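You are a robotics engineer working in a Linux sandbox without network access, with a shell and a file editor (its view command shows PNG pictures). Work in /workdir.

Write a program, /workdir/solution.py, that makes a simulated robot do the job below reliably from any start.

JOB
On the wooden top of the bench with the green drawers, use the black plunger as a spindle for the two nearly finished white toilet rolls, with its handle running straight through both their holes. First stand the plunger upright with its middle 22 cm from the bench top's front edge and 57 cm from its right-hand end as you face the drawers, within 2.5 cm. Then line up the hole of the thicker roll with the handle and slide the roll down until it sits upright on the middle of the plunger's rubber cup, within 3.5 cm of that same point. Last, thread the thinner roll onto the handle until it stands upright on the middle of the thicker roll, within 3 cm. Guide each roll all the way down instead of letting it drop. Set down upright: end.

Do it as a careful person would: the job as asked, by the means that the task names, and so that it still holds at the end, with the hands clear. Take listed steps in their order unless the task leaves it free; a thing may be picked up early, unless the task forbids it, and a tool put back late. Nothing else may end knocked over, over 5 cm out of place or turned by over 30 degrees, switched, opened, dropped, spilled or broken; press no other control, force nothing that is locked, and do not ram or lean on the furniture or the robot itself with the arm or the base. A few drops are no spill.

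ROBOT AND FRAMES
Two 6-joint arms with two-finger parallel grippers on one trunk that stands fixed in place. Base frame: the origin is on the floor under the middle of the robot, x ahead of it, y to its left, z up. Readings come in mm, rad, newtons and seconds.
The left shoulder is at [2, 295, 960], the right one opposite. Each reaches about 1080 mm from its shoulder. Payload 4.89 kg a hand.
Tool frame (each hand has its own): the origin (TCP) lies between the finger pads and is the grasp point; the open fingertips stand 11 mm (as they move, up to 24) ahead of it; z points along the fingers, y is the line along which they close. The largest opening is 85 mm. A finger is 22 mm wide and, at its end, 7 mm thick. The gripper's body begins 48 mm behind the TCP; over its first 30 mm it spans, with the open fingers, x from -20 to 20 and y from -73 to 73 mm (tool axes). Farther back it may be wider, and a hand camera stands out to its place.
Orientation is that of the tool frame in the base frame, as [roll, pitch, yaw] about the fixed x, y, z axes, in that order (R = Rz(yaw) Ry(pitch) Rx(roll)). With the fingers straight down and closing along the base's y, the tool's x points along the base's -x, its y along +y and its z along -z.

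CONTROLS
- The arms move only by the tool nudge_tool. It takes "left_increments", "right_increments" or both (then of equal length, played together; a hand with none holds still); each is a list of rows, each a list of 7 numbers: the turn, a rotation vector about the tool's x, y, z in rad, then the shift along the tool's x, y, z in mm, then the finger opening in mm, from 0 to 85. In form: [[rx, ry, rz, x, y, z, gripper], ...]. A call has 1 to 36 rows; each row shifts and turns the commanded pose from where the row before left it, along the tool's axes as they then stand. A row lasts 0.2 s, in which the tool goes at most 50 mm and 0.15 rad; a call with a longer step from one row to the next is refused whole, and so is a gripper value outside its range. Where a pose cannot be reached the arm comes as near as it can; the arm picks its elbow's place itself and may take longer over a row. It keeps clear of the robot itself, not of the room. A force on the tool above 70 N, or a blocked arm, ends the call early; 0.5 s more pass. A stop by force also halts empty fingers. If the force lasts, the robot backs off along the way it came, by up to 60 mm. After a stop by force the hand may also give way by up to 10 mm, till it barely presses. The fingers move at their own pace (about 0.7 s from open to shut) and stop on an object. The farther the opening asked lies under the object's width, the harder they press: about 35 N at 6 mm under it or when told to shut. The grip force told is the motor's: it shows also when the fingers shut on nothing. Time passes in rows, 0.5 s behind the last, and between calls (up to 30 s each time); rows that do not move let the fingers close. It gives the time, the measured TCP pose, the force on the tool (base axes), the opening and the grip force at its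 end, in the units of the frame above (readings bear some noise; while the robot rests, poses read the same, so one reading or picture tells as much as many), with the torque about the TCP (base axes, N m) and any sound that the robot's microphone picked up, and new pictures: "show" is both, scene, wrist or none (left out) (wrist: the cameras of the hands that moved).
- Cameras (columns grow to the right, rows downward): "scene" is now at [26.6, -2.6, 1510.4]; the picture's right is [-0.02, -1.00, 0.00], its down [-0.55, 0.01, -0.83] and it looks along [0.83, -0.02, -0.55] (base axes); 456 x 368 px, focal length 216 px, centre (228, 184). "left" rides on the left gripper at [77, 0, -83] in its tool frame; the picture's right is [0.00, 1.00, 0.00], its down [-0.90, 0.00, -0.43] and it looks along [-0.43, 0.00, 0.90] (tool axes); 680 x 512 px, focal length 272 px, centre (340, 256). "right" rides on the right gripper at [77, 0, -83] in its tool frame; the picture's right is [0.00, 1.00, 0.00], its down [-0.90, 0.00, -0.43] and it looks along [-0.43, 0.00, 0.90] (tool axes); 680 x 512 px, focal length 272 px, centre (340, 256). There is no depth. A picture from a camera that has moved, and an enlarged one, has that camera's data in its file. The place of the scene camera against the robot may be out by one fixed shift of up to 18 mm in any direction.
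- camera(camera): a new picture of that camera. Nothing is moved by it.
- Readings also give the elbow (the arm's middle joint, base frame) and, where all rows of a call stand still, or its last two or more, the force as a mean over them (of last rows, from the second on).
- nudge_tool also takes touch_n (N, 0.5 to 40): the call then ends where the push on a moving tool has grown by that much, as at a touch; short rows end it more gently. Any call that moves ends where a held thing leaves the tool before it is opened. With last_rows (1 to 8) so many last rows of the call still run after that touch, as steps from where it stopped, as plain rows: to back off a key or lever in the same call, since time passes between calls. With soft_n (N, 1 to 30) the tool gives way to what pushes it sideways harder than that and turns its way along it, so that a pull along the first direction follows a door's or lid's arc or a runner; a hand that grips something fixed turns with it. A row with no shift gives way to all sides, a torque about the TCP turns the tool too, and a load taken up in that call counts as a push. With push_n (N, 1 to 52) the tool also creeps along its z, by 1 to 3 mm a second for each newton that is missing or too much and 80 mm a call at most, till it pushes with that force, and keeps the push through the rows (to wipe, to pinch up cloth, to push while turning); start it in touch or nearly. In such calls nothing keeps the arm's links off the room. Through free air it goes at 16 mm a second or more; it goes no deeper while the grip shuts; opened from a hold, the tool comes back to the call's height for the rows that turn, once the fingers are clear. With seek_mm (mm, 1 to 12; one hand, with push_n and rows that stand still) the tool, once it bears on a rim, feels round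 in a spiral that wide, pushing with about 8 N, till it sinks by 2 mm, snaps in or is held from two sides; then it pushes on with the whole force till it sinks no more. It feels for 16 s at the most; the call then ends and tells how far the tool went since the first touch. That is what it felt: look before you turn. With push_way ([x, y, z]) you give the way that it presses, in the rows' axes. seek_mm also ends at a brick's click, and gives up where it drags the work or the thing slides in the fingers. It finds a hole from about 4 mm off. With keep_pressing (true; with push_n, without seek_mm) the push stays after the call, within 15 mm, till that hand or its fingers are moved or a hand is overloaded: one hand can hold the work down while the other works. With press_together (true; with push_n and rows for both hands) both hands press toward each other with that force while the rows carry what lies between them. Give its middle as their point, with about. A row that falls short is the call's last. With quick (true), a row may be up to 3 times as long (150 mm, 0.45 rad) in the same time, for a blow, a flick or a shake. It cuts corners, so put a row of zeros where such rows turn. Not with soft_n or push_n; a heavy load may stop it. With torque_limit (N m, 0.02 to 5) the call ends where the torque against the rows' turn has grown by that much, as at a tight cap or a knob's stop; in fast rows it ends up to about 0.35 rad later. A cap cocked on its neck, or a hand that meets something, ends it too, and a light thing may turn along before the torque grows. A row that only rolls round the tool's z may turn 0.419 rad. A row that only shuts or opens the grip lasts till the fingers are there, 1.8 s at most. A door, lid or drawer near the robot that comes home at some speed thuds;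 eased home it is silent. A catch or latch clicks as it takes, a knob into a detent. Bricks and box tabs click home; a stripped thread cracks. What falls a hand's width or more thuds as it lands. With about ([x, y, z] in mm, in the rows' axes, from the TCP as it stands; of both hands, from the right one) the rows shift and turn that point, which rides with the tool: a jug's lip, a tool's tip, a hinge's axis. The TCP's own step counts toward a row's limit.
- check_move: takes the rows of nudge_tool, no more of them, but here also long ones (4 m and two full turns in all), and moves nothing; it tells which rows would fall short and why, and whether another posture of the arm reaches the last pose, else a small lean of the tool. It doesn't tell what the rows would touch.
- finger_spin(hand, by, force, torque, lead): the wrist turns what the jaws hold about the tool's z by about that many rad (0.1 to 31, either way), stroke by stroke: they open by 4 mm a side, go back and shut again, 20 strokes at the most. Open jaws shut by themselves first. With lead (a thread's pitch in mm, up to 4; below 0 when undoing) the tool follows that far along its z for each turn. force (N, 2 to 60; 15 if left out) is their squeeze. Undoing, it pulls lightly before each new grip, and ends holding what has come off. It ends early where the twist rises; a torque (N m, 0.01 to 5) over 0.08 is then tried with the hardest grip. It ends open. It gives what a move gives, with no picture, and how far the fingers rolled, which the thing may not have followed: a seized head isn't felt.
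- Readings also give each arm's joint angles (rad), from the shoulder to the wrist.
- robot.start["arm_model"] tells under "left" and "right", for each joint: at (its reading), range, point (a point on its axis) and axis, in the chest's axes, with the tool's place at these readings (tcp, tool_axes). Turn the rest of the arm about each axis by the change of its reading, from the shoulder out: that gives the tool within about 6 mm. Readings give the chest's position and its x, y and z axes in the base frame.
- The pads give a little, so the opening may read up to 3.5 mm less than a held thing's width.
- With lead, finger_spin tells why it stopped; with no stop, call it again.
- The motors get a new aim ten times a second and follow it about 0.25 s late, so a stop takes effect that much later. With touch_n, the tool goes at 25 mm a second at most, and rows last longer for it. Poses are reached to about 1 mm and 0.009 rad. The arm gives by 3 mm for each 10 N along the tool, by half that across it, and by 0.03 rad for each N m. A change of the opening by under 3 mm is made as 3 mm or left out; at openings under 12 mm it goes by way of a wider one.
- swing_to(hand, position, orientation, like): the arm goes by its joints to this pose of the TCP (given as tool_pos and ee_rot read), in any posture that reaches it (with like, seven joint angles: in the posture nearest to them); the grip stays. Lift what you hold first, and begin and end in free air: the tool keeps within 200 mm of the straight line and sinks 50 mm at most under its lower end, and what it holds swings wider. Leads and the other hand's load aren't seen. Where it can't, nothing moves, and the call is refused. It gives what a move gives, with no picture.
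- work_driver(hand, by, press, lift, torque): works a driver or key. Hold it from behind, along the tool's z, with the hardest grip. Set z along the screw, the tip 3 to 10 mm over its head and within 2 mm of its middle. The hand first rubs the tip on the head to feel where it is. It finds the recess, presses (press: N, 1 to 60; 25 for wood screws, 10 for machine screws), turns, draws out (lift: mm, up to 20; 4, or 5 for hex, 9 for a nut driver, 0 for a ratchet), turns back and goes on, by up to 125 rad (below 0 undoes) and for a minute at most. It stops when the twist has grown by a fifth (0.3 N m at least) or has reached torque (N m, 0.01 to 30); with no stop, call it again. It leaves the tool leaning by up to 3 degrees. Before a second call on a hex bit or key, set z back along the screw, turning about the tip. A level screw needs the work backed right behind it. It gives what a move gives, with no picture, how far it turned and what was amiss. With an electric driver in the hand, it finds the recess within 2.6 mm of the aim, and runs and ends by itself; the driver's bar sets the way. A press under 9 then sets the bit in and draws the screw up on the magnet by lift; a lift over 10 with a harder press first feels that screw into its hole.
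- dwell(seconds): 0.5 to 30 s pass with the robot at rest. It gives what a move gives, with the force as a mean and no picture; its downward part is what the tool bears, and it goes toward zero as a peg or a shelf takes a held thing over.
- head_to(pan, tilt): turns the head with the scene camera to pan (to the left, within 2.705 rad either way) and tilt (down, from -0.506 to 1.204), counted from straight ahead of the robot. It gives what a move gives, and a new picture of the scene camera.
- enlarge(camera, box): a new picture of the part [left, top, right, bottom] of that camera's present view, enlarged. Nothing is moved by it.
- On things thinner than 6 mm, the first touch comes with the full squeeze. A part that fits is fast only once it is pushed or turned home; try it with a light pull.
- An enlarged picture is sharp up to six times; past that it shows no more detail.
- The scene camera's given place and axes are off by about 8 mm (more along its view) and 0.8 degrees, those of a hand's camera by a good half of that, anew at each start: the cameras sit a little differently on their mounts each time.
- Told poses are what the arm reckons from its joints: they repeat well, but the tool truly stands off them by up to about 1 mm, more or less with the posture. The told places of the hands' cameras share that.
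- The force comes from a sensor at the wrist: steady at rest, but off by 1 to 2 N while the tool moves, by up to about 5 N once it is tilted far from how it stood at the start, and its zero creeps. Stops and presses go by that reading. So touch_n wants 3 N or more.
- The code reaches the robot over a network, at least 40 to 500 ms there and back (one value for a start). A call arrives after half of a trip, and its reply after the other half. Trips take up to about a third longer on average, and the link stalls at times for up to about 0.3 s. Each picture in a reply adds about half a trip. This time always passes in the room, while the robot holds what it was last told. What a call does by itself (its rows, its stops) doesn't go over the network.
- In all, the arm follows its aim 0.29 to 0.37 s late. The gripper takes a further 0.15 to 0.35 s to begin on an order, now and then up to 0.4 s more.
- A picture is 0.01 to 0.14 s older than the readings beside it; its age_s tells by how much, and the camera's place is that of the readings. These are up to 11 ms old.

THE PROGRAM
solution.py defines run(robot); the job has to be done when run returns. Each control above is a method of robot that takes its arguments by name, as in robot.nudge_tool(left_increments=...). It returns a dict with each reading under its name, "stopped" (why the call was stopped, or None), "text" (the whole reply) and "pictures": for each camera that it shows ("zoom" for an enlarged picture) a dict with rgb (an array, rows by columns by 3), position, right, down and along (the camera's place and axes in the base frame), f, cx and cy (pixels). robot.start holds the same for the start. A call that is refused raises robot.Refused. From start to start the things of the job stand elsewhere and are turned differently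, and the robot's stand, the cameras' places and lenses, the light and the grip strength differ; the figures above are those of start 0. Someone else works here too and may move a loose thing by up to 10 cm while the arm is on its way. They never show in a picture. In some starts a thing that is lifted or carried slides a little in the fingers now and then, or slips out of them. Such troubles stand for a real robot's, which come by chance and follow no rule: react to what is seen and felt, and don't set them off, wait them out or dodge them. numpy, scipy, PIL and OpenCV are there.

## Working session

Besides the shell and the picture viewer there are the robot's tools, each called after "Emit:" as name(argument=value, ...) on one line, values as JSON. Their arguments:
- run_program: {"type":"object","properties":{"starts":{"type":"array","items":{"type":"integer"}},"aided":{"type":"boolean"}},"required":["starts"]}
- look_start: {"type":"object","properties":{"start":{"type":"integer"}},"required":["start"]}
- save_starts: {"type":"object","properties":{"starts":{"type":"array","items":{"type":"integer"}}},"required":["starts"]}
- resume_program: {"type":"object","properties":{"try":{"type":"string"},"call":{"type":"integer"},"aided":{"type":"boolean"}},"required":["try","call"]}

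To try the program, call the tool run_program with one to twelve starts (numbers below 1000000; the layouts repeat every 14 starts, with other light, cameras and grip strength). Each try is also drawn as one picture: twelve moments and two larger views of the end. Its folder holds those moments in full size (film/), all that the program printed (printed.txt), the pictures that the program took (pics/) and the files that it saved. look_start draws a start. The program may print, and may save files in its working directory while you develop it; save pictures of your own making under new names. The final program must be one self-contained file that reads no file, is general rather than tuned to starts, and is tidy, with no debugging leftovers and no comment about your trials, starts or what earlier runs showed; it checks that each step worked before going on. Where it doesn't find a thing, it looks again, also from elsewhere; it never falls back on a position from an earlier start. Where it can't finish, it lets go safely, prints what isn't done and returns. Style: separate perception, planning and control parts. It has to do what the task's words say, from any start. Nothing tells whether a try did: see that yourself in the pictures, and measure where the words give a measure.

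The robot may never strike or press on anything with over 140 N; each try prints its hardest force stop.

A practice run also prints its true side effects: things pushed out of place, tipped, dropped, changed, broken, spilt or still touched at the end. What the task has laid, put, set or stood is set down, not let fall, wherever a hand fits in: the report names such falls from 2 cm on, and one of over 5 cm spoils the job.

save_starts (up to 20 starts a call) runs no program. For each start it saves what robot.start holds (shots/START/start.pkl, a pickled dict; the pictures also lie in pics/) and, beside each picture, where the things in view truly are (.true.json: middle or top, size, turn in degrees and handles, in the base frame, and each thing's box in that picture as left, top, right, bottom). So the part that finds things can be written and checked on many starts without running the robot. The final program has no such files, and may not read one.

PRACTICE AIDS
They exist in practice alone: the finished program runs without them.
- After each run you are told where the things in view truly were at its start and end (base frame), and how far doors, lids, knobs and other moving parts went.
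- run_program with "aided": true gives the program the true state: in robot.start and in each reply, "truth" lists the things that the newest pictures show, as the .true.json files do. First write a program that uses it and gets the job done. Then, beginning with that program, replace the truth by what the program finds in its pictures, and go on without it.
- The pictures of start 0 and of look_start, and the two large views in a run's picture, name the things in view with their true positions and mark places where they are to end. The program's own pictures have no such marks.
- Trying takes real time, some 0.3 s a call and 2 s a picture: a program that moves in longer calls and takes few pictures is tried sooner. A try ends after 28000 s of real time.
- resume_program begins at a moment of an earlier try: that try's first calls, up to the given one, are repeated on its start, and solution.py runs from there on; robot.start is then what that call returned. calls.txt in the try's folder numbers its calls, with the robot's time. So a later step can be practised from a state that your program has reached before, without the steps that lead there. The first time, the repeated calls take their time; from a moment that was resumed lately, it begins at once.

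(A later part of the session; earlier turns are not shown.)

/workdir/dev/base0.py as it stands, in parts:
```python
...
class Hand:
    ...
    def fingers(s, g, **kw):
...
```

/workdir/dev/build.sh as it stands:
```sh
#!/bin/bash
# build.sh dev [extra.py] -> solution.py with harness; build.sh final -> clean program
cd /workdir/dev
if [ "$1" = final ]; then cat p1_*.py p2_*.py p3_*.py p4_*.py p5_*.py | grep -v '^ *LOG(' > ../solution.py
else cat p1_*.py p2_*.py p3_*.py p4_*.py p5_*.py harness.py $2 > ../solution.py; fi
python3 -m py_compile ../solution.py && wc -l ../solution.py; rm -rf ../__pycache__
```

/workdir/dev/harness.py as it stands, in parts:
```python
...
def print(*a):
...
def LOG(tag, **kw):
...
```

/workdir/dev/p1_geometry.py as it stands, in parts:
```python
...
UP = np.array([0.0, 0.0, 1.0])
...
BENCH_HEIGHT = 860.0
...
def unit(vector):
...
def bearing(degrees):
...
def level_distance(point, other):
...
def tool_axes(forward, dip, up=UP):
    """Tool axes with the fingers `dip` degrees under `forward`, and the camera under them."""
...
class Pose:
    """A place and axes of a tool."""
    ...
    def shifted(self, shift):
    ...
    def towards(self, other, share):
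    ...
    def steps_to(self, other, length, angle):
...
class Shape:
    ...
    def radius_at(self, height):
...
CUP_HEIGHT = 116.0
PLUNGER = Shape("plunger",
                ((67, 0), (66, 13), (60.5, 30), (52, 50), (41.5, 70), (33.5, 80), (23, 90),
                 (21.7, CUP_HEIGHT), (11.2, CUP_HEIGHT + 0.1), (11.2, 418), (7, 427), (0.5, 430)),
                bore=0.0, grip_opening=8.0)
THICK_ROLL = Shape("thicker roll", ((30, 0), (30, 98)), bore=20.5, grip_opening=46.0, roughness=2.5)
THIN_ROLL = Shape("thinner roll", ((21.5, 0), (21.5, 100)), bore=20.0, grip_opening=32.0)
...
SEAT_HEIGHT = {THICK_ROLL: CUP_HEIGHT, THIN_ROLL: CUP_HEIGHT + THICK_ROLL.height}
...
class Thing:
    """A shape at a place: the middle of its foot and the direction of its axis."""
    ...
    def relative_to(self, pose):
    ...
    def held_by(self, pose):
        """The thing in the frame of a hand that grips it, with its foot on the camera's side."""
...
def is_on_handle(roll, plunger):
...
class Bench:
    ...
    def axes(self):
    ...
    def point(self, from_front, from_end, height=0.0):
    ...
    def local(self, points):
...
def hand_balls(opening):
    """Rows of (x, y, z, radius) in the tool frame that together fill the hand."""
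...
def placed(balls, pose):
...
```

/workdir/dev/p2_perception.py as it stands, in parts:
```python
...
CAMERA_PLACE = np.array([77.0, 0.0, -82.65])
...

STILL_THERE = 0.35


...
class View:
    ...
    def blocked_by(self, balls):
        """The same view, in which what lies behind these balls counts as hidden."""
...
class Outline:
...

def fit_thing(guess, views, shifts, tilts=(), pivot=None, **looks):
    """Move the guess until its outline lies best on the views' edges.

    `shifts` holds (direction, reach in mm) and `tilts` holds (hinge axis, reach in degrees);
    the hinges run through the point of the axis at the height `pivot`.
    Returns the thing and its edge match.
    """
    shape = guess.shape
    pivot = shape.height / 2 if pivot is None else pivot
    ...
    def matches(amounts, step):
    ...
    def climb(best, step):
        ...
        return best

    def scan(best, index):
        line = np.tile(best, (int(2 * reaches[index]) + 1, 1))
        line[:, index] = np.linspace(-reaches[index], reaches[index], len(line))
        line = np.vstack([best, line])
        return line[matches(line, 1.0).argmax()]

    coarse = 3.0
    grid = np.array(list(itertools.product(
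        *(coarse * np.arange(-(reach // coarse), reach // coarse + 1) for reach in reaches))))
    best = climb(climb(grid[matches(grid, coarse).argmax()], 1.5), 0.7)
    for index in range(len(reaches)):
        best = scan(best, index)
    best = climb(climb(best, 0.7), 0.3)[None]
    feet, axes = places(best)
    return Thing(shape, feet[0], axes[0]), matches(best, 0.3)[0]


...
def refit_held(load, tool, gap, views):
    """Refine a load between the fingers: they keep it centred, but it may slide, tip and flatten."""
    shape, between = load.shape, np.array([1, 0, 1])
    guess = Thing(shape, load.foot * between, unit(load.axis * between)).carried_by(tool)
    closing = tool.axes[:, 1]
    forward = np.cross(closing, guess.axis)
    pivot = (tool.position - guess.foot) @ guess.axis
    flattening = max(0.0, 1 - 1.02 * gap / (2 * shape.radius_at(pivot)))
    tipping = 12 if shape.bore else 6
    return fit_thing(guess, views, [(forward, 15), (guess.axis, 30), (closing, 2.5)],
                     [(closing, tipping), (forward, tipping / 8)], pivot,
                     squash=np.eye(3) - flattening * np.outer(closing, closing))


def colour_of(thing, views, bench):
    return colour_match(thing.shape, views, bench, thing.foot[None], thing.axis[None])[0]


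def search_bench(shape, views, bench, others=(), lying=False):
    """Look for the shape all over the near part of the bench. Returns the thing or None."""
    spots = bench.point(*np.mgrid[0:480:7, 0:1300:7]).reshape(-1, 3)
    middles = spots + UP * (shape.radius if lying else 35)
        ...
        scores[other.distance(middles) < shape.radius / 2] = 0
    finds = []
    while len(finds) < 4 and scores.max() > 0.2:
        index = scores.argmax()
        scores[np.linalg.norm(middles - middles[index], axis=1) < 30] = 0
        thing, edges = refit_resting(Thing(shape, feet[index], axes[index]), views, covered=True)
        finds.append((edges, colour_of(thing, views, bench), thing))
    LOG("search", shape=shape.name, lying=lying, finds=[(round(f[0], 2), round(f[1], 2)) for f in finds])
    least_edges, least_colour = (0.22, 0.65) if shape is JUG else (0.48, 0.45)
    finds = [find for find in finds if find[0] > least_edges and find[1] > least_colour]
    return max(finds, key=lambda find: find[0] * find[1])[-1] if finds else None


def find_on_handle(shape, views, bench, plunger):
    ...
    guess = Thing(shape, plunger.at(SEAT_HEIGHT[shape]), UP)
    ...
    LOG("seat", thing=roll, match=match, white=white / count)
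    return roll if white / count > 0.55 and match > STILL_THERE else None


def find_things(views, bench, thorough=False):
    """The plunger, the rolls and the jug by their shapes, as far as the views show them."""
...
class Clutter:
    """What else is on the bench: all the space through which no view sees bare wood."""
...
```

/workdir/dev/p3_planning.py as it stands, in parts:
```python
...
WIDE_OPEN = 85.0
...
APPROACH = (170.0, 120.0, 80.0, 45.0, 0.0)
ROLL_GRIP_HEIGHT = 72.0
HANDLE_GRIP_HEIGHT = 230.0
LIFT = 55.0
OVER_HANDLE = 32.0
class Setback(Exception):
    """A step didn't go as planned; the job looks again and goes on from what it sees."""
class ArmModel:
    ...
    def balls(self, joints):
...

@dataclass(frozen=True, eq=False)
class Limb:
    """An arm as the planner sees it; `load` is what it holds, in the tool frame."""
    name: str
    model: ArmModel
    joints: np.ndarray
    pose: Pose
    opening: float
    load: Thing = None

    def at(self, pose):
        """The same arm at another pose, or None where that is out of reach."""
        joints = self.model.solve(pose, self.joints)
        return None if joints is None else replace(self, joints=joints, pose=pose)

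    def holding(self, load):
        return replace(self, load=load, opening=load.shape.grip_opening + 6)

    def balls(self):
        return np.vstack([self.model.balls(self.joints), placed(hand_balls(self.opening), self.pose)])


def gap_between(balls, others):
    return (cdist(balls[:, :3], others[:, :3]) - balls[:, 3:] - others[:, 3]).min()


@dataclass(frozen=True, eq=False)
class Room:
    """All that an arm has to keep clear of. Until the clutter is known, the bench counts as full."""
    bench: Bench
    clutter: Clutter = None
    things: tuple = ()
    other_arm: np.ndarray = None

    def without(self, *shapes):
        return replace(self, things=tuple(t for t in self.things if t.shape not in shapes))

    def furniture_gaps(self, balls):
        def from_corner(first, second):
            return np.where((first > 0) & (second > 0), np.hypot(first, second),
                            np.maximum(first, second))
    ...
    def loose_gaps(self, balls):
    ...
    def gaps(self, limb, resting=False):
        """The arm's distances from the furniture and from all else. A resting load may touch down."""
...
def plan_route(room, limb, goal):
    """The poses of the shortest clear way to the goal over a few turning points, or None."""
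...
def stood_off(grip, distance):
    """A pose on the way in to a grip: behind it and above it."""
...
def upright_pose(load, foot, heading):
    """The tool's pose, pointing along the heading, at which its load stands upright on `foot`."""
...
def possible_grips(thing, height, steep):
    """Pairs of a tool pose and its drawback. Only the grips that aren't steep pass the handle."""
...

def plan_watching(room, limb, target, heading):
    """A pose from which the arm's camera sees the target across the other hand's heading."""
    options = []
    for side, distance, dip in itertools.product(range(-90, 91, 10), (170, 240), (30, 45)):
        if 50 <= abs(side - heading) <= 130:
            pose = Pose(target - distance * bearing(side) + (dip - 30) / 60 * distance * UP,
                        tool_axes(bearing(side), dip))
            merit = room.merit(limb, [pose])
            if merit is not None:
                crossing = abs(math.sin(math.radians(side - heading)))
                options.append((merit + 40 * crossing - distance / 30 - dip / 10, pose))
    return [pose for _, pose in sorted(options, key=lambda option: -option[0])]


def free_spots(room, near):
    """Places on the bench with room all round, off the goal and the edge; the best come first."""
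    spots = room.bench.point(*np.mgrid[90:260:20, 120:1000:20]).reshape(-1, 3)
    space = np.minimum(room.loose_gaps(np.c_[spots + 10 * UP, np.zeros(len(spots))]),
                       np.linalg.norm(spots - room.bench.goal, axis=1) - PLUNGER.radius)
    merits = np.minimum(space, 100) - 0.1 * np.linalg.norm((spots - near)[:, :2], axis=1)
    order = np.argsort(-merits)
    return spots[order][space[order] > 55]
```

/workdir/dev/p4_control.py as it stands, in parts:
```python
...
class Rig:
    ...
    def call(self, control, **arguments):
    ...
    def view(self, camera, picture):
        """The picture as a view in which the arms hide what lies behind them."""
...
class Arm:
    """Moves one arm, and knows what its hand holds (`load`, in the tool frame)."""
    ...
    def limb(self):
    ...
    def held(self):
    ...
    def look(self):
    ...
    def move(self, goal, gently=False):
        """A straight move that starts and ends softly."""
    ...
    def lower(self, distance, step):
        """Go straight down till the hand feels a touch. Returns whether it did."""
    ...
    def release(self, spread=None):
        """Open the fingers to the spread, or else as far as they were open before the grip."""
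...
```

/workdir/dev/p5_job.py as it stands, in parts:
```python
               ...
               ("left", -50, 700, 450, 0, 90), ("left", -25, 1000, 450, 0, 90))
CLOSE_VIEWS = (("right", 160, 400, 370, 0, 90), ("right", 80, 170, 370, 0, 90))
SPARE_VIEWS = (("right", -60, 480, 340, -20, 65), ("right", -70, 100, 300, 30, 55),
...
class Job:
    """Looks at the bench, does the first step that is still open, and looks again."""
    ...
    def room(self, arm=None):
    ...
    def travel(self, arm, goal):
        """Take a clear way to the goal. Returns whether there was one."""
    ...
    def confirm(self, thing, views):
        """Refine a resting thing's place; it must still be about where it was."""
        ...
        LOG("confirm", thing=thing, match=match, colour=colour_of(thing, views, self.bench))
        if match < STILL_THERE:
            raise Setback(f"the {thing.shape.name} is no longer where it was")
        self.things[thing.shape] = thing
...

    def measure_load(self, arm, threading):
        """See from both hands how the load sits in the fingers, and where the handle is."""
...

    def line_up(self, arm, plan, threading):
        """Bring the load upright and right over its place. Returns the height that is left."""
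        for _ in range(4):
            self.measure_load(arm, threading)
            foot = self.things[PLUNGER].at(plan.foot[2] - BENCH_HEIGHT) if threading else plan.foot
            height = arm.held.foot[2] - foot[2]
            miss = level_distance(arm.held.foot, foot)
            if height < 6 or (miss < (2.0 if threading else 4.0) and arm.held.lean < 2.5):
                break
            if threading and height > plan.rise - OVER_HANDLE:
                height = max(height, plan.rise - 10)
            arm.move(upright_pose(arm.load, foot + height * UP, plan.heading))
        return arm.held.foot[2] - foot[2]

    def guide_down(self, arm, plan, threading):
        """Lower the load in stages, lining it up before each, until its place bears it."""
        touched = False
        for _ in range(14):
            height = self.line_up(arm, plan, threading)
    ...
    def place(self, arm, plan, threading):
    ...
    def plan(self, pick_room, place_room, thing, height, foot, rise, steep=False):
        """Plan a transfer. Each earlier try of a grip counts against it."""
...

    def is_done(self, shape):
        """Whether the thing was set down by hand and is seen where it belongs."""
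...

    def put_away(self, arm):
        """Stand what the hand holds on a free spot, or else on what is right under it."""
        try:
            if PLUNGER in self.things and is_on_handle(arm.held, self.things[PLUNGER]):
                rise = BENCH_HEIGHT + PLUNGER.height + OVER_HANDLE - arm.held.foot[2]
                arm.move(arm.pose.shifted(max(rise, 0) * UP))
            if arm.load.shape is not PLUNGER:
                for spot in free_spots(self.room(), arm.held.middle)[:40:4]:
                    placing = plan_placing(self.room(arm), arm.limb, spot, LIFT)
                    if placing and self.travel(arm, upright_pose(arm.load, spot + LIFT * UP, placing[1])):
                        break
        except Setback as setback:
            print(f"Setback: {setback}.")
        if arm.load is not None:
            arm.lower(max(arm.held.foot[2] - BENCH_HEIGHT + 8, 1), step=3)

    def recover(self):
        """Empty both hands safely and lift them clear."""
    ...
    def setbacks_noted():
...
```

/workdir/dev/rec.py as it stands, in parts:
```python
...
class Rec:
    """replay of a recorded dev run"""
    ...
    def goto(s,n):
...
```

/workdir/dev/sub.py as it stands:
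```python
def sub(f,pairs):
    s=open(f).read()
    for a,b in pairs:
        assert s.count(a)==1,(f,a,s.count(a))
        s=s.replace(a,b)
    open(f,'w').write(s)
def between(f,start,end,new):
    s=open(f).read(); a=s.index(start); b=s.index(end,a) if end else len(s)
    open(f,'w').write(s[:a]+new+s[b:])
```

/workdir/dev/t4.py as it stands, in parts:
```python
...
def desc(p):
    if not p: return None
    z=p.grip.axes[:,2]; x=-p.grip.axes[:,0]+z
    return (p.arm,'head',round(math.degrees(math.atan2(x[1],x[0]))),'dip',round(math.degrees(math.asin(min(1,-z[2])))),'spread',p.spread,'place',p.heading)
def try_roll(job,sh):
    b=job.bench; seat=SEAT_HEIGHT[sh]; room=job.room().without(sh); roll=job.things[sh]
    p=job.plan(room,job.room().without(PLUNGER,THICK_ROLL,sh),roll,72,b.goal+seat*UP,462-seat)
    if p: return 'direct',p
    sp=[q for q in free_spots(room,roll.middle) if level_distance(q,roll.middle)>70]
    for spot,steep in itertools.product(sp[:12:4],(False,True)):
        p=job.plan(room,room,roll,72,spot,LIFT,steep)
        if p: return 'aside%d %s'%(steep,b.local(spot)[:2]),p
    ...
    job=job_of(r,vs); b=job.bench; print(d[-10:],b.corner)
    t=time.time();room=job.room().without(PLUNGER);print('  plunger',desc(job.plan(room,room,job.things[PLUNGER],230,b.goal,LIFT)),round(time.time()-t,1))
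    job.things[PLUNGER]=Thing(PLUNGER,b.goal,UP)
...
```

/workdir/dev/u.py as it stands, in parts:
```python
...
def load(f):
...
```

```bash
cd /workdir/dev; python3 - <<'E'
from sub import *
sub('p2_perception.py',[
("STILL_THERE = 0.35\n","# Edge matches: below the first a fit is rejected, above the second it is beyond doubt.\nLEAST_MATCH = 0.37\nSURE_MATCH = 0.48\n"),
("def fit_thing(guess, views, shifts, tilts=(), pivot=None, **looks):","def fit_thing(guess, views, shifts, tilts=(), pivot=None, coarse=3.0, **looks):"),
("    coarse = 3.0\n",""),
("    best = climb(climb(grid[matches(grid, coarse).argmax()], 1.5), 0.7)","    best = climb(climb(grid[matches(grid, coarse).argmax()], coarse / 2), coarse / 4)"),
("match > STILL_THERE else None","match > LEAST_MATCH else None"),
("(0.48, 0.45)","(SURE_MATCH, 0.45)"),
('''    tipping = 12 if shape.bore else 6
    return fit_thing(guess, views, [(forward, 15), (guess.axis, 30), (closing, 2.5)],
                     [(closing, tipping), (forward, tipping / 8)], pivot,
                     squash=np.eye(3) - flattening * np.outer(closing, closing))
''','''    tipping = 12 if shape.bore else 6

    def fit(scale):
        return fit_thing(guess, views, [(forward, 15 * scale), (guess.axis, 30 * scale), (closing, 2.5)],
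                         [(closing, tipping * scale ** 1.5), (forward, tipping / 8)], pivot,
                         coarse=3 * scale, squash=np.eye(3) - flattening * np.outer(closing, closing))

    near = fit(1)
    if near[1] > SURE_MATCH:
        return near
    far = fit(2)
    return far if far[1] > near[1] + 0.03 else near
'''),
])
between('p3_planning.py','def plan_watching(','def free_spots(','''def plan_watching(room, limb, target, heading):
    """Poses from which the arm's camera sees the target, best across the other hand's heading."""
    options = []
    for side, distance, dip in itertools.product(range(-90, 91, 10), (170, 240, 400), (30, 45)):
        pose = Pose(target - distance * bearing(side) + (dip - 30) / 60 * distance * UP,
                    tool_axes(bearing(side), dip))
        merit = room.merit(limb, [pose])
        if merit is not None:
            crossing = abs(math.sin(math.radians(side - heading)))
            options.append((merit + 40 * crossing + 40 * (crossing > 0.75) - distance / 20 - dip / 10, pose))
    return [pose for _, pose in sorted(options, key=lambda option: -option[0])]


def passes_handle(limb, plunger, heading):
    """Whether the hand keeps off the handle when it slides its roll down."""
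    down = upright_pose(limb.load, plunger.at(CUP_HEIGHT), heading)
    hand = placed(hand_balls(limb.opening), down)
    return (plunger.distance(hand[:, :3]) - hand[:, 3]).min() > -1


''')
sub('p5_job.py',[
('''        if match < STILL_THERE:
            raise Setback(f"the {thing.shape.name} is no''','''        if match < LEAST_MATCH:
            raise Setback(f"the {thing.shape.name} is no'''),
('''        if match < STILL_THERE:
            raise Setback(f"it isn't''','''        if match < LEAST_MATCH:
            raise Setback(f"it isn't'''),
])
between('p5_job.py','    def line_up(','    def guide_down(','''    def line_up(self, arm, plan, threading):
        """Bring the load upright and right over its place. Returns the height that is left."""
        for _ in range(4):
            self.measure_load(arm, threading)
            foot = self.things[PLUNGER].at(plan.foot[2] - BENCH_HEIGHT) if threading else plan.foot
            height = arm.held.foot[2] - foot[2]
            if threading and not passes_handle(arm.limb, self.things[PLUNGER], plan.heading):
                raise Setback(f"the {arm.load.shape.name} has shifted too far in the fingers")
            leeway = 2 if height < 6 else 1
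            if (level_distance(arm.held.foot, foot) < leeway * (2.5 if threading else 4.0)
                    and arm.held.lean < 1.5 + leeway):
                break
            over_tip = threading and height > plan.rise - OVER_HANDLE
            height = max(height, plan.rise - 10 if over_tip else 15)
            arm.move(upright_pose(arm.load, foot + height * UP, plan.heading))
        return arm.held.foot[2] - foot[2]

''')
E
python3 - <<'E'
import sys; sys.path.insert(0,'/workdir/dev')
from load import *
P=Thing(PLUNGER,np.zeros(3),UP)
for sh,op in ((THICK_ROLL,51),(THIN_ROLL,36)):
  for dip in (0,10,25,40,48,55,60):
    row=[]
    for deep in (-10,0,5,10,15):
        g=Pose(np.array([deep,0,72.]),tool_axes(bearing(0),dip)); load=Thing(sh,np.zeros(3),UP).held_by(g)
        h=placed(hand_balls(op),upright_pose(load,P.at(116),0)); row.append((P.distance(h[:,:3])-h[:,3]).min())
    print(sh.name,dip,np.round(row,1))
E
```

```text
thicker roll 0 [11.4 11.4  9.9  6.7  4.1]
thicker roll 10 [11.5 11.4  9.6  6.5  4. ]
thicker roll 25 [11.3 11.4  8.1  5.2  2.9]
thicker roll 40 [11.4  8.5  5.6  3.2  1.5]
thicker roll 48 [11.5  6.8  2.9 -1.8 -6.3]
thicker roll 55 [  5.3  -3.9  -8.3 -12.3 -15.7]
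thicker roll 60 [ -3.3 -12.  -15.7 -18.6 -19.9]
thinner roll 0 [ 4.3  4.2  2.9 -0.5 -3.5]
thinner roll 10 [ 4.3  4.1  2.6 -0.8 -3.7]
thinner roll 25 [ 3.9  4.1  1.2 -2.  -4.5]
thinner roll 40 [ 4.2  2.  -1.3 -4.1 -5.9]
thinner roll 48 [ 4.3 -0.1 -3.2 -5.5 -6.9]
thinner roll 55 [  4.   -3.9  -8.3 -12.3 -15.7]
thinner roll 60 [ -3.3 -12.  -15.7 -18.6 -19.9]
```

```bash
cd /workdir/dev; python3 - <<'E'
from sub import *
between('p3_planning.py','''@dataclass(frozen=True, eq=False)
class Transfer:''','def plan_watching(','''@dataclass(frozen=True, eq=False)
class Picking:
    """How an arm takes a thing: its fingers' spread, and its stops on the way in to the grip."""
    arm: str
    grip: Pose
    spread: float
    approach: tuple


@dataclass(frozen=True, eq=False)
class Placing:
    """Where a load is stood, and the heading of the hand that brings it down."""
    foot: np.ndarray
    threading: bool = False
    heading: float = 0.0

    @property
    def rise(self):
        """From how far above its place the load comes straight down."""
        return BENCH_HEIGHT + PLUNGER.height + OVER_HANDLE - self.foot[2] if self.threading else LIFT

    def pose(self, load, height=0.0):
        return upright_pose(load, self.foot + height * UP, self.heading)


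def best_of(options):
    """Of pairs of a merit and a plan, the best one; None where there are none."""
    return max(options, key=lambda option: option[0], default=None)


def plan_picking(room, limb, thing, grip):
    """The best way in to the grip with its merit, or None."""
    spreads = [WIDE_OPEN, 2 * thing.shape.radius + 14] if thing.shape.bore else [WIDE_OPEN]
    options = []
    for spread, approach in itertools.product(spreads, (APPROACH, APPROACH[2:])):
        poses = [stood_off(grip, distance) for distance in approach[::-1]] + [grip.shifted(LIFT * UP)]
        merit = room.merit(replace(limb, opening=spread), poses)
        if merit is not None:
            options.append((merit - 10 * (spread < WIDE_OPEN) - 25 * (approach != APPROACH),
                            Picking(limb.name, grip, spread, approach)))
    return best_of(options)


def plan_placing(room, limb, place):
    """The best way to bring the arm's load down on the place with its merit, or None."""
    options = []
    for heading in range(-60, 61, 15):
        placing = replace(place, heading=heading)
        poses = [placing.pose(limb.load, share * place.rise) for share in (1, 0.5, 0)]
        lowering = room.merit(limb, poses, resting=True)
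        if lowering is not None:
            leaving = room.merit(replace(limb, load=None, opening=WIDE_OPEN),
                                 [stood_off(poses[-1], distance) for distance in APPROACH[::2]])
            if leaving is not None:
                options.append((min(lowering, leaving), placing))
    return best_of(options)


def plan_transfer(pick_room, place_room, limbs, thing, grips, place):
    """The best picking and placing for taking the thing to the place, or None."""
    options, placings = [], {}
    for limb, (grip, drawback) in itertools.product(limbs, grips):
        picking = limb.at(grip) and plan_picking(pick_room, limb.at(grip), thing, grip)
        if picking is None:
            continue
        load = thing.held_by(grip)
        key = limb.name, tuple(np.round(load.foot))
        if key not in placings:
            placings[key] = plan_placing(place_room, limb.holding(load), place)
        if placings[key] is not None:
            merits, plan = zip(picking, placings[key])
            sideways = abs(grip.position[1] - limb.model.points[0, 1])
            options.append((sum(merits) - drawback - 0.04 * sideways, plan))
    return best_of(options)[1] if options else None


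''')
between('p3_planning.py','def passes_handle(','def free_spots(','''def passes_handle(limb, placing):
    """Whether the body of the hand keeps off the handle when it slides its roll down."""
    hand = hand_balls(limb.opening)
    body = placed(hand[hand[:, 2] < -50], placing.pose(limb.load))
    beside = np.linalg.norm((body[:, :3] - placing.foot)[:, :2], axis=1) - body[:, 3]
    return beside.min() > PLUNGER.radius_at(PLUNGER.height / 2) - 1


''')
between('p5_job.py','    def measure_load(','    def is_done(','''    def measure_load(self, arm):
        """See from both hands how the load sits in the fingers. Returns the two views."""
        views = [arm.look(), self.rig.other(arm).look()]
        held, match = refit_held(arm.load, arm.pose, arm.limb.opening, views)
        LOG("held", thing=held, match=match)
        if match < LEAST_MATCH:
            raise Setback(f"it isn't clear how the {held.shape.name} sits in the fingers")
        arm.load = held.relative_to(arm.pose)
        return [view.blocked_by(held.balls()) for view in views]

    # ---- taking and placing ----

    def plan(self, pick_room, place_room, thing, height, place, steep=False):
        """Plan a transfer. Each earlier try of a grip counts against it."""
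        grips = [(grip, drawback + 25 * sum(grip.steps_to(tried, 15, 0.1) == 1
                                            for tried in self.tried_grips))
                 for grip, drawback in possible_grips(thing, height, steep)]
        limbs = [arm.limb for arm in self.rig.arms.values()]
        plan = plan_transfer(pick_room, place_room, limbs, thing, grips, place)
        LOG("plan", plan=plan and (plan[0].arm, np.round(plan[0].grip.position), np.round(plan[0].grip.axes[:, 2], 2), plan[0].spread, np.round(plan[1].foot), plan[1].heading))
        return plan

    def post_watcher(self, arm, load, picking, placing):
        """Set the other hand where its camera sees the placing from the side."""
        watcher = self.rig.other(arm)
        poses = [arm.pose, picking.grip, stood_off(picking.grip, picking.approach[0]),
                 stood_off(placing.pose(load), APPROACH[0]),
                 *(placing.pose(load, share * placing.rise) for share in (0, 0.5, 1))]
        limbs = [arm.limb.at(pose) for pose in poses]
        swept = np.vstack([limb.balls() for limb in limbs if limb is not None]) + (0, 0, 0, 20)
        height = max(0.7 * placing.rise + 65, 220 if load.shape is PLUNGER else 170)
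        for pose in plan_watching(replace(self.room(), other_arm=swept), watcher.limb,
                                  placing.foot + height * UP, placing.heading)[:8]:
            if self.travel(watcher, pose):
                return
        raise Setback("there is no place to watch from")

    def pick(self, arm, thing, picking):
        """Close in on the thing, looking again at each stop, and grip it."""
        if not self.travel(arm, stood_off(picking.grip, picking.approach[0])):
            raise Setback(f"there is no clear way to the {thing.shape.name}")
        arm.release(picking.spread)
        planned = thing.middle
        for distance in (*picking.approach[1:], 0.0):
            thing = self.confirm(thing, [arm.look()])
            goal = stood_off(picking.grip.shifted(thing.middle - planned), distance)
            if arm.pose.steps_to(goal, 1.5, 0.02) > 1:
                arm.move(goal, gently=True)
        arm.grip(thing)
        del self.things[thing.shape]
        self.set_down.discard(thing.shape)

    def is_threaded(self, arm):
        return PLUNGER in self.things and is_on_handle(arm.held, self.things[PLUNGER])

    def lift(self, arm):
        """Raise the load off the bench, or off the handle."""
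        clear = PLUNGER.height + OVER_HANDLE if self.is_threaded(arm) else LIFT
        rise = BENCH_HEIGHT + clear - arm.held.balls()[:, 2].min() + 14
        if rise > 5:
            arm.move(arm.pose.shifted(rise * UP))

    def carry(self, arm, placing):
        """Take the load to above its place: low over the bench, and up only next to the plunger."""
        self.lift(arm)
        if placing.threading:
            self.confirm(self.things[PLUNGER], [self.rig.other(arm).look()])
            inward = (placing.foot - arm.held.middle) * (1, 1, 0)
            spare = np.linalg.norm(inward) - 150
            if spare > 20:
                self.travel(arm, arm.pose.shifted(spare * unit(inward)))
        if not self.travel(arm, placing.pose(arm.load, placing.rise)):
            raise Setback(f"there is no clear way with the {arm.load.shape.name}")

    def line_up(self, arm, placing):
        """Bring the load upright and right over its place. Returns the height that is left."""
        for _ in range(4):
            views = self.measure_load(arm)
            height = arm.held.foot[2] - placing.foot[2]
            over_tip = placing.threading and height > placing.rise - OVER_HANDLE - 5
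            if over_tip:
                self.confirm(self.things[PLUNGER], views)
            if placing.threading:
                placing = replace(placing, foot=self.things[PLUNGER].at(SEAT_HEIGHT[arm.load.shape]))
                if not passes_handle(arm.limb, placing):
                    raise Setback(f"the {arm.load.shape.name} has shifted too far in the fingers")
            leeway = 2 if height < 6 else 1
            if (level_distance(arm.held.foot, placing.foot) < leeway * (2.5 if placing.threading else 4)
                    and arm.held.lean < 1.5 + leeway):
                break
            arm.move(placing.pose(arm.load, max(height, placing.rise - 10 if over_tip else 15)))
        return arm.held.foot[2] - placing.foot[2]

    def guide_down(self, arm, placing):
        """Lower the load in stages, lining it up before each, until its place bears it."""
        touched = False
        for _ in range(14):
            height = self.line_up(arm, placing)
            above_tip = height - placing.rise + OVER_HANDLE
            entering = placing.threading and above_tip > -15
            if height < (6 if touched else 2):
                return
            if entering and touched:
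                arm.move(placing.pose(arm.load, placing.rise))
                touched = False
            elif entering:
                touched = arm.lower(above_tip + 40, step=4)
            elif height > 70:
                arm.move(arm.pose.shifted(-min(height - 40, 140) * UP), gently=True)
                touched = False
            else:
                # The thinner roll can be pressed into the other one's hole with hardly any force.
                beyond = 1.0 if placing.threading and arm.load.shape is THIN_ROLL else 6.0
                touched = arm.lower(height + beyond, step=2)
        raise Setback(f"the {arm.load.shape.name} won't go down")

    def place(self, arm, placing):
        self.guide_down(arm, placing)
        thing = arm.held
        arm.release(WIDE_OPEN)
        self.things[thing.shape] = thing
        self.set_down.add(thing.shape)
        arm.move(stood_off(arm.pose, APPROACH[0]), gently=True)

    def transfer(self, thing, picking, placing):
        arm = self.rig.arms[picking.arm]
        self.tried_grips.append(picking.grip)
        self.post_watcher(arm, thing.held_by(picking.grip), picking, placing)
        self.pick(arm, thing, picking)
        self.carry(arm, placing)
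        self.place(arm, placing)

    # ---- the steps ----

    def move_aside(self, roll):
        """Stand a roll on a free spot, where it is out of the way and easy to take."""
        print(f"Moving the {roll.shape.name} to a free spot.")
        room = self.room().without(roll.shape)
        for spot, steep in itertools.product(free_spots(room, roll)[:4], (False, True)):
            plan = self.plan(room, room, roll, ROLL_GRIP_HEIGHT, Placing(spot), steep)
            if plan is not None:
                self.transfer(roll, *plan)
                return
        raise Setback(f"no hand fits round the {roll.shape.name}")

    def stand_plunger(self):
        plunger = self.things[PLUNGER]
        rolls = [self.things[shape] for shape in SEAT_HEIGHT if shape in self.things]
        threaded = [roll.shape for roll in rolls if is_on_handle(roll, plunger)]
        on_goal = Thing(PLUNGER, self.bench.goal, UP)
        for roll in rolls:
            if roll.shape not in threaded and gap_between(roll.balls(), on_goal.balls()) < 10:
                self.move_aside(roll)
                return
        print("Standing the plunger on its spot.")
        room = self.room().without(PLUNGER, *threaded)
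        bare_from = max((SEAT_HEIGHT[shape] + shape.height for shape in threaded), default=0)
        plan = self.plan(room, room, plunger, max(HANDLE_GRIP_HEIGHT, bare_from + 65),
                         Placing(self.bench.goal))
        if plan is None:
            raise Setback("no hand fits round the plunger")
        for shape in threaded:
            del self.things[shape]
        self.transfer(plunger, *plan)

    def thread(self, shape):
        if shape not in self.things:
            raise Setback(f"the {shape.name} isn't to be seen on the bench")
        roll, plunger = self.things[shape], self.things[PLUNGER]
        place_room = self.room().without(PLUNGER, THICK_ROLL, shape)
        pick_room = place_room if is_on_handle(roll, plunger) else self.room().without(shape)
        plan = self.plan(pick_room, place_room, roll, ROLL_GRIP_HEIGHT,
                         Placing(plunger.at(SEAT_HEIGHT[shape]), threading=True))
        if plan is None:
            self.move_aside(roll)
            return
        print(f"Threading the {shape.name}.")
        self.transfer(roll, *plan)

''')
between('p5_job.py','    def put_away(','    def recover(','''    def put_away(self, arm):
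        """Stand the plunger on its spot or a roll on a free one; failing that, on what is under it."""
        with self.setbacks_noted():
            self.measure_load(arm)
        with self.setbacks_noted():
            self.lift(arm)
            spots = [self.bench.goal] if arm.load.shape is PLUNGER else free_spots(self.room(), arm.held)
            for spot in spots:
                _, placing = plan_placing(self.room(arm), arm.limb, Placing(spot)) or (0, None)
                if placing and self.travel(arm, placing.pose(arm.load, placing.rise)):
                    self.place(arm, placing)
                    return
        if arm.load is not None:
            arm.lower(max(arm.held.foot[2] - BENCH_HEIGHT + 8, 1), step=3)

''')
between('p3_planning.py','def free_spots(',None,'''def free_spots(room, roll):
    """Some places for the roll with room all round, off the goal and the edge; the best first."""
    spots = room.bench.point(*np.mgrid[90:220:20, 120:1000:20]).reshape(-1, 3)
    space = np.minimum(room.loose_gaps(np.c_[spots + 10 * UP, np.zeros(len(spots))]),
                       np.linalg.norm(spots - room.bench.goal, axis=1) - PLUNGER.radius)
    merits = np.minimum(space, 100) - 0.1 * np.linalg.norm((spots - roll.middle)[:, :2], axis=1)
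    chosen = []
    for index in np.argsort(-merits):
        if space[index] > 55 and all(level_distance(spots[index], other) > 70
                                     for other in (roll.foot, *chosen)):
            chosen.append(spots[index])
    return chosen[:8]
''')
sub('t4.py',[("    z=p.grip.axes[:,2]; x=-p.grip.axes[:,0]+z\n    return (p.arm,","    p,q=p; z=p.grip.axes[:,2]; x=-p.grip.axes[:,0]+z\n    return (p.arm,"),("'place',p.heading","'place',q.heading"),
("b.goal+seat*UP,462-seat)","Placing(b.goal+seat*UP,True))"),("[q for q in free_spots(room,roll.middle) if level_distance(q,roll.middle)>70]","free_spots(room,roll)"),("sp[:12:4]","sp[:4]"),("72,spot,LIFT,steep","72,Placing(spot),steep"),("230,b.goal,LIFT","230,Placing(b.goal)")])
E
python3 -m pyflakes <(cat p[1-5]_*.py) 2>&1 | grep -v "LOG" | head; python3 t4.py | head -28 | tail -8; ./build.sh dev
```

```text
python3.13: No module named pyflakes
011_start5 [ 579.1  -519.77  860.  ]
  plunger ('left', 'head', 0, 'dip', 40, 'spread', 85.0, 'place', -15) 1.4
   thicker roll [272.25 238.  ] aside1 [130. 320.] ('right', 'head', 0, 'dip', 80, 'spread', 85.0, 'place', -15) 2.1
   thinner roll [ 99.7  520.25] direct ('left', 'head', -30, 'dip', 40, 'spread', 85.0, 'place', -15) 2.2
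011_start8 [ 624.59 -572.6   860.  ]
  plunger ('left', 'head', 0, 'dip', 40, 'spread', 85.0, 'place', -15) 1.7
   thicker roll [232.3 290. ] direct ('right', 'head', -60, 'dip', 40, 'spread', 85.0, 'place', 30) 0.8
   thinner roll [121.7  510.55] direct ('right', 'head', 15, 'dip', 32, 'spread', 85.0, 'place', 15) 1.7
1598 ../solution.py
```

Emit:
run_program(starts=[5,9,10,11,12], aided=true)

```text
start 5: the program ran to its end; ended at 345 s after 164 calls; force stops 0; side effects: none; picture: runs/014_start5/film.png
truly, at the start (base frame, mm): plunger middle [718.0, 287.0, 1075.0], turned -91.0 degrees; care bench top [869.0, 650.0, 860.0], turned -90.0 degrees; toilet roll middle [852.0, -282.0, 909.0], turned 93.0 degrees; roll end middle [680.0, 0.0, 910.0], turned 180.0 degrees
truly, at the end (base frame, mm): plunger middle [798.0, 50.0, 1075.0], turned -105.0 degrees; care bench top [869.0, 650.0, 860.0], turned -90.0 degrees; toilet roll middle [796.0, 51.0, 1025.0], turned 116.0 degrees; roll end middle [798.0, 50.0, 1124.0], turned -165.0 degrees
truly, parts that move: sanitiser box start button slides from 0 (shut) to 3 (open) mm: -0 at the start, -0 to -0 on the way, -0 at the end; curling wand switch slides from 0 (shut) to 26 (open) mm: 0 at the start, 0 to 0 on the way, 0 at the end; face steamer switch slides from 0 (shut) to 16 (open) mm: 0 at the start, 0 to 0 on the way, 0 at the end; sanitiser box lid turns from 0 (shut) to 105 (open) degrees: -0 at the start, -0 to -0 on the way, -0 at the end; water alarm cover turns from 0 (shut) to 110 (open) degrees: -0 at the start, -0 to -0 on the way, -0 at the end; water alarm test button slides from 0 (shut) to 3 (open) mm: -0 at the start, -0 to -0 on the way, -0 at the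 end; battery tester test button slides from 0 (shut) to 3 (open) mm: -0 at the start, -0 to -0 on the way, -0 at the end; battery tester cover turns from 0 (shut) to 110 (open) degrees: -0 at the start, -0 to -0 on the way, -0 at the end
[36s #17] Standing the plunger on its spot.
[110s #52] Moving the thicker roll to a free spot.
[132s #61] Setback: the thicker roll is no longer where it was.
[172s #77] Threading the thicker roll.
[260s #122] Threading the thinner roll.
[345s #164] Done: the plunger stands 2 mm from its spot, with both rolls on it.

start 9: the program ran to its end; ended at 299 s after 146 calls; force stops 0; side effects: none; picture: runs/014_start9/film.png
truly, at the start (base frame, mm): plunger middle [730.0, 240.0, 1075.0], turned 180.0 degrees; care bench top [869.0, 650.0, 860.0], turned -90.0 degrees; toilet roll middle [651.0, -247.0, 909.0], turned 91.0 degrees; roll end middle [668.0, -1.0, 910.0], turned -43.0 degrees
truly, at the end (base frame, mm): plunger middle [798.0, 47.0, 1075.0], turned 165.0 degrees; care bench top [869.0, 650.0, 860.0], turned -90.0 degrees; toilet roll middle [798.0, 46.0, 1025.0], turned 121.0 degrees; roll end middle [798.0, 45.0, 1124.0], turned -28.0 degrees
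truly, parts that move: sanitiser box start button slides from 0 (shut) to 3 (open) mm: -0 at the start, -0 to -0 on the way, -0 at the end; curling wand switch slides from 0 (shut) to 26 (open) mm: 0 at the start, 0 to 0 on the way, 0 at the end; face steamer switch slides from 0 (shut) to 16 (open) mm: 0 at the start, 0 to 0 on the way, 0 at the end; sanitiser box lid turns from 0 (shut) to 105 (open) degrees: -0 at the start, -0 to -0 on the way, -0 at the end; water alarm cover turns from 0 (shut) to 110 (open) degrees: -0 at the start, -0 to -0 on the way, -0 at the end; water alarm test button slides from 0 (shut) to 3 (open) mm: -0 at the start, -0 to -0 on the way, -0 at the end; battery tester test button slides from 0 (shut) to 3 (open) mm: -0 at the start, -0 to -0 on the way, -0 at the end; battery tester cover turns from 0 (shut) to 110 (open) degrees: -0 at the start, -0 to -0 on the way, -0 at the end
[39s #18] Standing the plunger on its spot.
[114s #52] Threading the thicker roll.
[211s #104] Threading the thinner roll.
[298s #146] Done: the plunger stands 2 mm from its spot, with both rolls on it.

start 10: the program ran to its end; ended at 256 s after 137 calls; force stops 0; side effects: none; picture: runs/014_start10/film.png
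truly, at the start (base frame, mm): plunger middle [730.0, 290.0, 1075.0], turned 180.0 degrees; care bench top [869.0, 700.0, 860.0], turned -90.0 degrees; toilet roll middle [634.0, -250.0, 909.0], turned -90.0 degrees; roll end middle [680.0, 50.0, 910.0], turned 180.0 degrees
truly, at the end (base frame, mm): plunger middle [800.0, 102.0, 1075.0], turned 165.0 degrees; care bench top [869.0, 700.0, 860.0], turned -90.0 degrees; toilet roll middle [798.0, 101.0, 1025.0], turned -60.0 degrees; roll end middle [798.0, 102.0, 1124.0], turned 180.0 degrees
truly, parts that move: sanitiser box start button slides from 0 (shut) to 3 (open) mm: -0 at the start, -0 to -0 on the way, -0 at the end; face steamer switch slides from 0 (shut) to 16 (open) mm: 0 at the start, 0 to 0 on the way, 0 at the end; sanitiser box lid turns from 0 (shut) to 105 (open) degrees: -0 at the start, -0 to -0 on the way, -0 at the end; water alarm cover turns from 0 (shut) to 110 (open) degrees: -0 at the start, -0 to -0 on the way, -0 at the end; water alarm test button slides from 0 (shut) to 3 (open) mm: -0 at the start, -0 to -0 on the way, -0 at the end; curling wand switch slides from 0 (shut) to 26 (open) mm: 0 at the start, 0 to 0 on the way, 0 at the end; battery tester test button slides from 0 (shut) to 3 (open) mm: -0 at the start, -0 to -0 on the way, -0 at the end; gifts drawer slides from 0 (shut) to 350 (open) mm: 0 at the start, 0 to 0 on the way, 0 at the end
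[33s #17] Standing the plunger on its spot.
[98s #49] Threading the thicker roll.
[178s #93] Threading the thinner roll.
[256s #137] Done: the plunger stands 7 mm from its spot, with both rolls on it.

start 11: the program ran to its end; ended at 286 s after 141 calls; force stops 0; side effects: none; picture: runs/014_start11/film.png
truly, at the start (base frame, mm): plunger middle [782.0, 171.0, 1075.0], turned -68.0 degrees; care bench top [919.0, 600.0, 860.0], turned -90.0 degrees; toilet roll middle [721.0, -214.0, 909.0], turned -110.0 degrees; roll end middle [730.0, -50.0, 910.0], turned 180.0 degrees
truly, at the end (base frame, mm): plunger middle [841.0, -3.0, 1075.0], turned -69.0 degrees; care bench top [919.0, 600.0, 860.0], turned -90.0 degrees; toilet roll middle [842.0, -3.0, 1025.0], turned -92.0 degrees; roll end middle [837.0, -2.0, 1124.0], turned 170.0 degrees
truly, parts that move: sanitiser box start button slides from 0 (shut) to 3 (open) mm: -0 at the start, -0 to -0 on the way, -0 at the end; face steamer switch slides from 0 (shut) to 16 (open) mm: 0 at the start, 0 to 0 on the way, 0 at the end; sanitiser box lid turns from 0 (shut) to 105 (open) degrees: -0 at the start, -0 to -0 on the way, -0 at the end; water alarm cover turns from 0 (shut) to 110 (open) degrees: -0 at the start, -0 to -0 on the way, -0 at the end; water alarm test button slides from 0 (shut) to 3 (open) mm: -0 at the start, -0 to -0 on the way, -0 at the end; battery tester test button slides from 0 (shut) to 3 (open) mm: -0 at the start, -0 to -0 on the way, -0 at the end; curling wand switch slides from 0 (shut) to 26 (open) mm: 0 at the start, 0 to 0 on the way, 0 at the end; gifts drawer slides from 0 (shut) to 350 (open) mm: 0 at the start, 0 to 0 on the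 way, 0 at the end
[34s #16] Standing the plunger on its spot.
[106s #49] Threading the thicker roll.
[201s #100] Threading the thinner roll.
[286s #141] Done: the plunger stands 2 mm from its spot, with both rolls on it.

start 12: the program ran to its end; ended at 369 s after 172 calls; force stops 0; side effects: none; picture: runs/014_start12/film.png
truly, at the start (base frame, mm): plunger middle [730.0, 140.0, 1075.0], turned 180.0 degrees; care bench top [869.0, 550.0, 860.0], turned -90.0 degrees; toilet roll middle [664.0, -281.0, 909.0], turned -92.0 degrees; roll end middle [674.0, -91.0, 910.0], turned 61.0 degrees
truly, at the end (base frame, mm): plunger middle [795.0, -52.0, 1075.0], turned 165.0 degrees; care bench top [869.0, 550.0, 860.0], turned -90.0 degrees; toilet roll middle [796.0, -52.0, 1025.0], turned -89.0 degrees; roll end middle [793.0, -55.0, 1124.0], turned 62.0 degrees; water jug middle [760.0, -430.0, 925.0], turned -90.0 degrees
truly, parts that move: sanitiser box start button slides from 0 (shut) to 3 (open) mm: -0 at the start, -0 to -0 on the way, -0 at the end; sanitiser box lid turns from 0 (shut) to 105 (open) degrees: -0 at the start, -0 to -0 on the way, -0 at the end; water alarm cover turns from 0 (shut) to 110 (open) degrees: -0 at the start, -0 to -0 on the way, -0 at the end; water alarm test button slides from 0 (shut) to 3 (open) mm: -0 at the start, -0 to -0 on the way, -0 at the end; battery tester test button slides from 0 (shut) to 3 (open) mm: -0 at the start, -0 to -0 on the way, -0 at the end; battery tester cover turns from 0 (shut) to 110 (open) degrees: -0 at the start, -0 to -0 on the way, -0 at the end; curling wand switch slides from 0 (shut) to 26 (open) mm: 0 at the start, 0 to 0 on the way,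 0 at the end; battery charger switch slides from 0 (shut) to 16 (open) mm: 0 at the start, 0 to 0 on the way, 0 at the end
[38s #17] Standing the plunger on its spot.
[114s #51] Threading the thicker roll.
[144s #67] Setback: the thicker roll has slipped out of the fingers.
[185s #84] Threading the thicker roll.
[279s #130] Threading the thinner roll.
[369s #172] Done: the plunger stands 3 mm from its spot, with both rolls on it.
```

```bash
cd /workdir/dev
cat > t16.py <<'E'
from t4 import *
for run in ('014_start11','014_start12','014_start10'):
    r=Rec(run); vs=[r.view(n) for n in list(r.files)[2:6]]
    class FR: start=r.R['start']; Refused=Exception
    job=Job(FR); job.bench=b=r.bench; r.goto(list(r.files)[5]); job.rig.readings=r.rig.readings
    job.things=find_things(vs,b); job.clutter=Clutter(vs,b,job.things.values()); arm=job.rig.arms['right']
    for pl in ((160,400,370,0,90),(80,170,370,0,90),(160,400,330,0,80),(150,400,350,0,80),(130,400,350,0,85),(130,170,330,0,80),(110,170,340,0,85),(160,150,330,0,80)):
        g=Pose(b.point(*pl[:3]),b.axes@tool_axes(bearing(pl[3]),pl[4])); L=arm.limb.at(g)
        print(run,pl,L and (np.round(job.room(arm).gaps(L)),L.joints[2].round(2)),plan_route(job.room(arm),arm.limb,g) is not None, b.local(g.position+g.axes@CAMERA_PLACE))
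E
python3 t16.py
```

```text
014_start11 (160, 400, 370, 0, 90) None False [ 83.   400.   452.65]
014_start11 (80, 170, 370, 0, 90) (array([143., 103.]), np.float64(0.89)) True [  3.   170.   452.65]
014_start11 (160, 400, 330, 0, 80) (array([103.,  92.]), np.float64(0.74)) True [ 69.82 400.   398.02]
014_start11 (150, 400, 350, 0, 80) (array([106.,  92.]), np.float64(0.71)) True [ 59.82 400.   418.02]
014_start11 (130, 400, 350, 0, 85) (array([118.,  92.]), np.float64(0.66)) True [ 46.09 400.   425.62]
014_start11 (130, 170, 330, 0, 80) (array([131., 103.]), np.float64(1.07)) True [ 39.82 170.   398.02]
014_start11 (110, 170, 340, 0, 85) (array([139., 103.]), np.float64(1.0)) True [ 26.09 170.   415.62]
014_start11 (160, 150, 330, 0, 80) (array([103., 105.]), np.float64(0.95)) True [ 69.82 150.   398.02]
014_start12 (160, 400, 370, 0, 90) (array([76., 93.]), np.float64(0.58)) True [ 83.   400.   452.65]
014_start12 (80, 170, 370, 0, 90) (array([155., 110.]), np.float64(1.08)) True [  3.   170.   452.65]
014_start12 (160, 400, 330, 0, 80) (array([103.,  93.]), np.float64(1.02)) True [ 69.82 400.   398.02]
014_start12 (150, 400, 350, 0, 80) (array([106.,  93.]), np.float64(0.99)) True [ 59.82 400.   418.02]
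014_start12 (130, 400, 350, 0, 85) (array([118.,  93.]), np.float64(0.95)) True [ 46.09 400.   425.62]
014_start12 (130, 170, 330, 0, 80) (array([131., 110.]), np.float64(1.23)) True [ 39.82 170.   398.02]
014_start12 (110, 170, 340, 0, 85) (array([139., 110.]), np.float64(1.17)) True [ 26.09 170.   415.62]
014_start12 (160, 150, 330, 0, 80) (array([103., 111.]), np.float64(1.13)) True [ 69.82 150.   398.02]
014_start10 (160, 400, 370, 0, 90) None False [ 83.   400.   452.65]
014_start10 (80, 170, 370, 0, 90) (array([125.,  96.]), np.float64(1.04)) True [  3.   170.   452.65]
014_start10 (160, 400, 330, 0, 80) (array([103.,  85.]), np.float64(0.76)) True [ 69.82 400.   398.02]
014_start10 (150, 400, 350, 0, 80) (array([106.,  85.]), np.float64(0.73)) True [ 59.82 400.   418.02]
014_start10 (130, 400, 350, 0, 85) (array([118.,  85.]), np.float64(0.68)) True [ 46.09 400.   425.62]
014_start10 (130, 170, 330, 0, 80) (array([125.,  96.]), np.float64(1.21)) True [ 39.82 170.   398.02]
014_start10 (110, 170, 340, 0, 85) (array([125.,  96.]), np.float64(1.15)) True [ 26.09 170.   415.62]
014_start10 (160, 150, 330, 0, 80) (array([103.,  97.]), np.float64(1.12)) True [ 69.82 150.   398.02]
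```

```bash
cd /workdir/dev; python3 - <<'E'
from sub import *
sub('p5_job.py',[('CLOSE_VIEWS = (("right", 160, 400, 370, 0, 90), ("right", 80, 170, 370, 0, 90))','CLOSE_VIEWS = (("right", 130, 400, 340, 0, 85), ("right", 110, 170, 340, 0, 85))')])
E
cat > x_drop.py <<'E'

# dev: force a drop once per run; the case is chosen from the start's plunger place
_orig_run = run
def run(robot):
    T = {t["name"]: t for t in robot.start["truth"]}
    key = (round(T["toilet roll"]["centre"][0]), round(T["toilet roll"]["centre"][1]))
    shape, phase = CASES[key]
    done = []
    def drop(arm):
        done.append(1); print("FORCED DROP", shape.name, phase)
        arm.rig.call("nudge_tool", **{f"{arm.name}_increments": [[0.0] * 6 + [70.0]]})
        arm.rig.call("nudge_tool", **{f"{arm.name}_increments": [[0.0] * 6 + [arm.opening]]})
        arm.load = None
        raise Setback("forced")
    old_move = Arm.move
    def move(self, goal, gently=False):
        if not done and self.load is not None and self.load.shape is shape:
            z0, z1 = self.pose.position[2], goal.position[2]
            if phase != "handle" and z1 - z0 > 200:
                old_move(self, self.pose.towards(goal, phase)); drop(self)
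            if phase == "handle" and z0 - z1 > 50:
                old_move(self, self.pose.towards(goal, 0.3)); drop(self)
        old_move(self, goal, gently)
    Arm.move = move
    _orig_run(robot)
CASES = {(706, -263): (THICK_ROLL, "handle"), (649, -306): (THIN_ROLL, "handle"), (691, -190): (THICK_ROLL, 0.6), (651, -247): (THIN_ROLL, 0.6), (634, -250): (THIN_ROLL, 0.95), (721, -214): (THICK_ROLL, 0.95)}
E
./build.sh dev x_drop.py
```

```text
1624 ../solution.py
```

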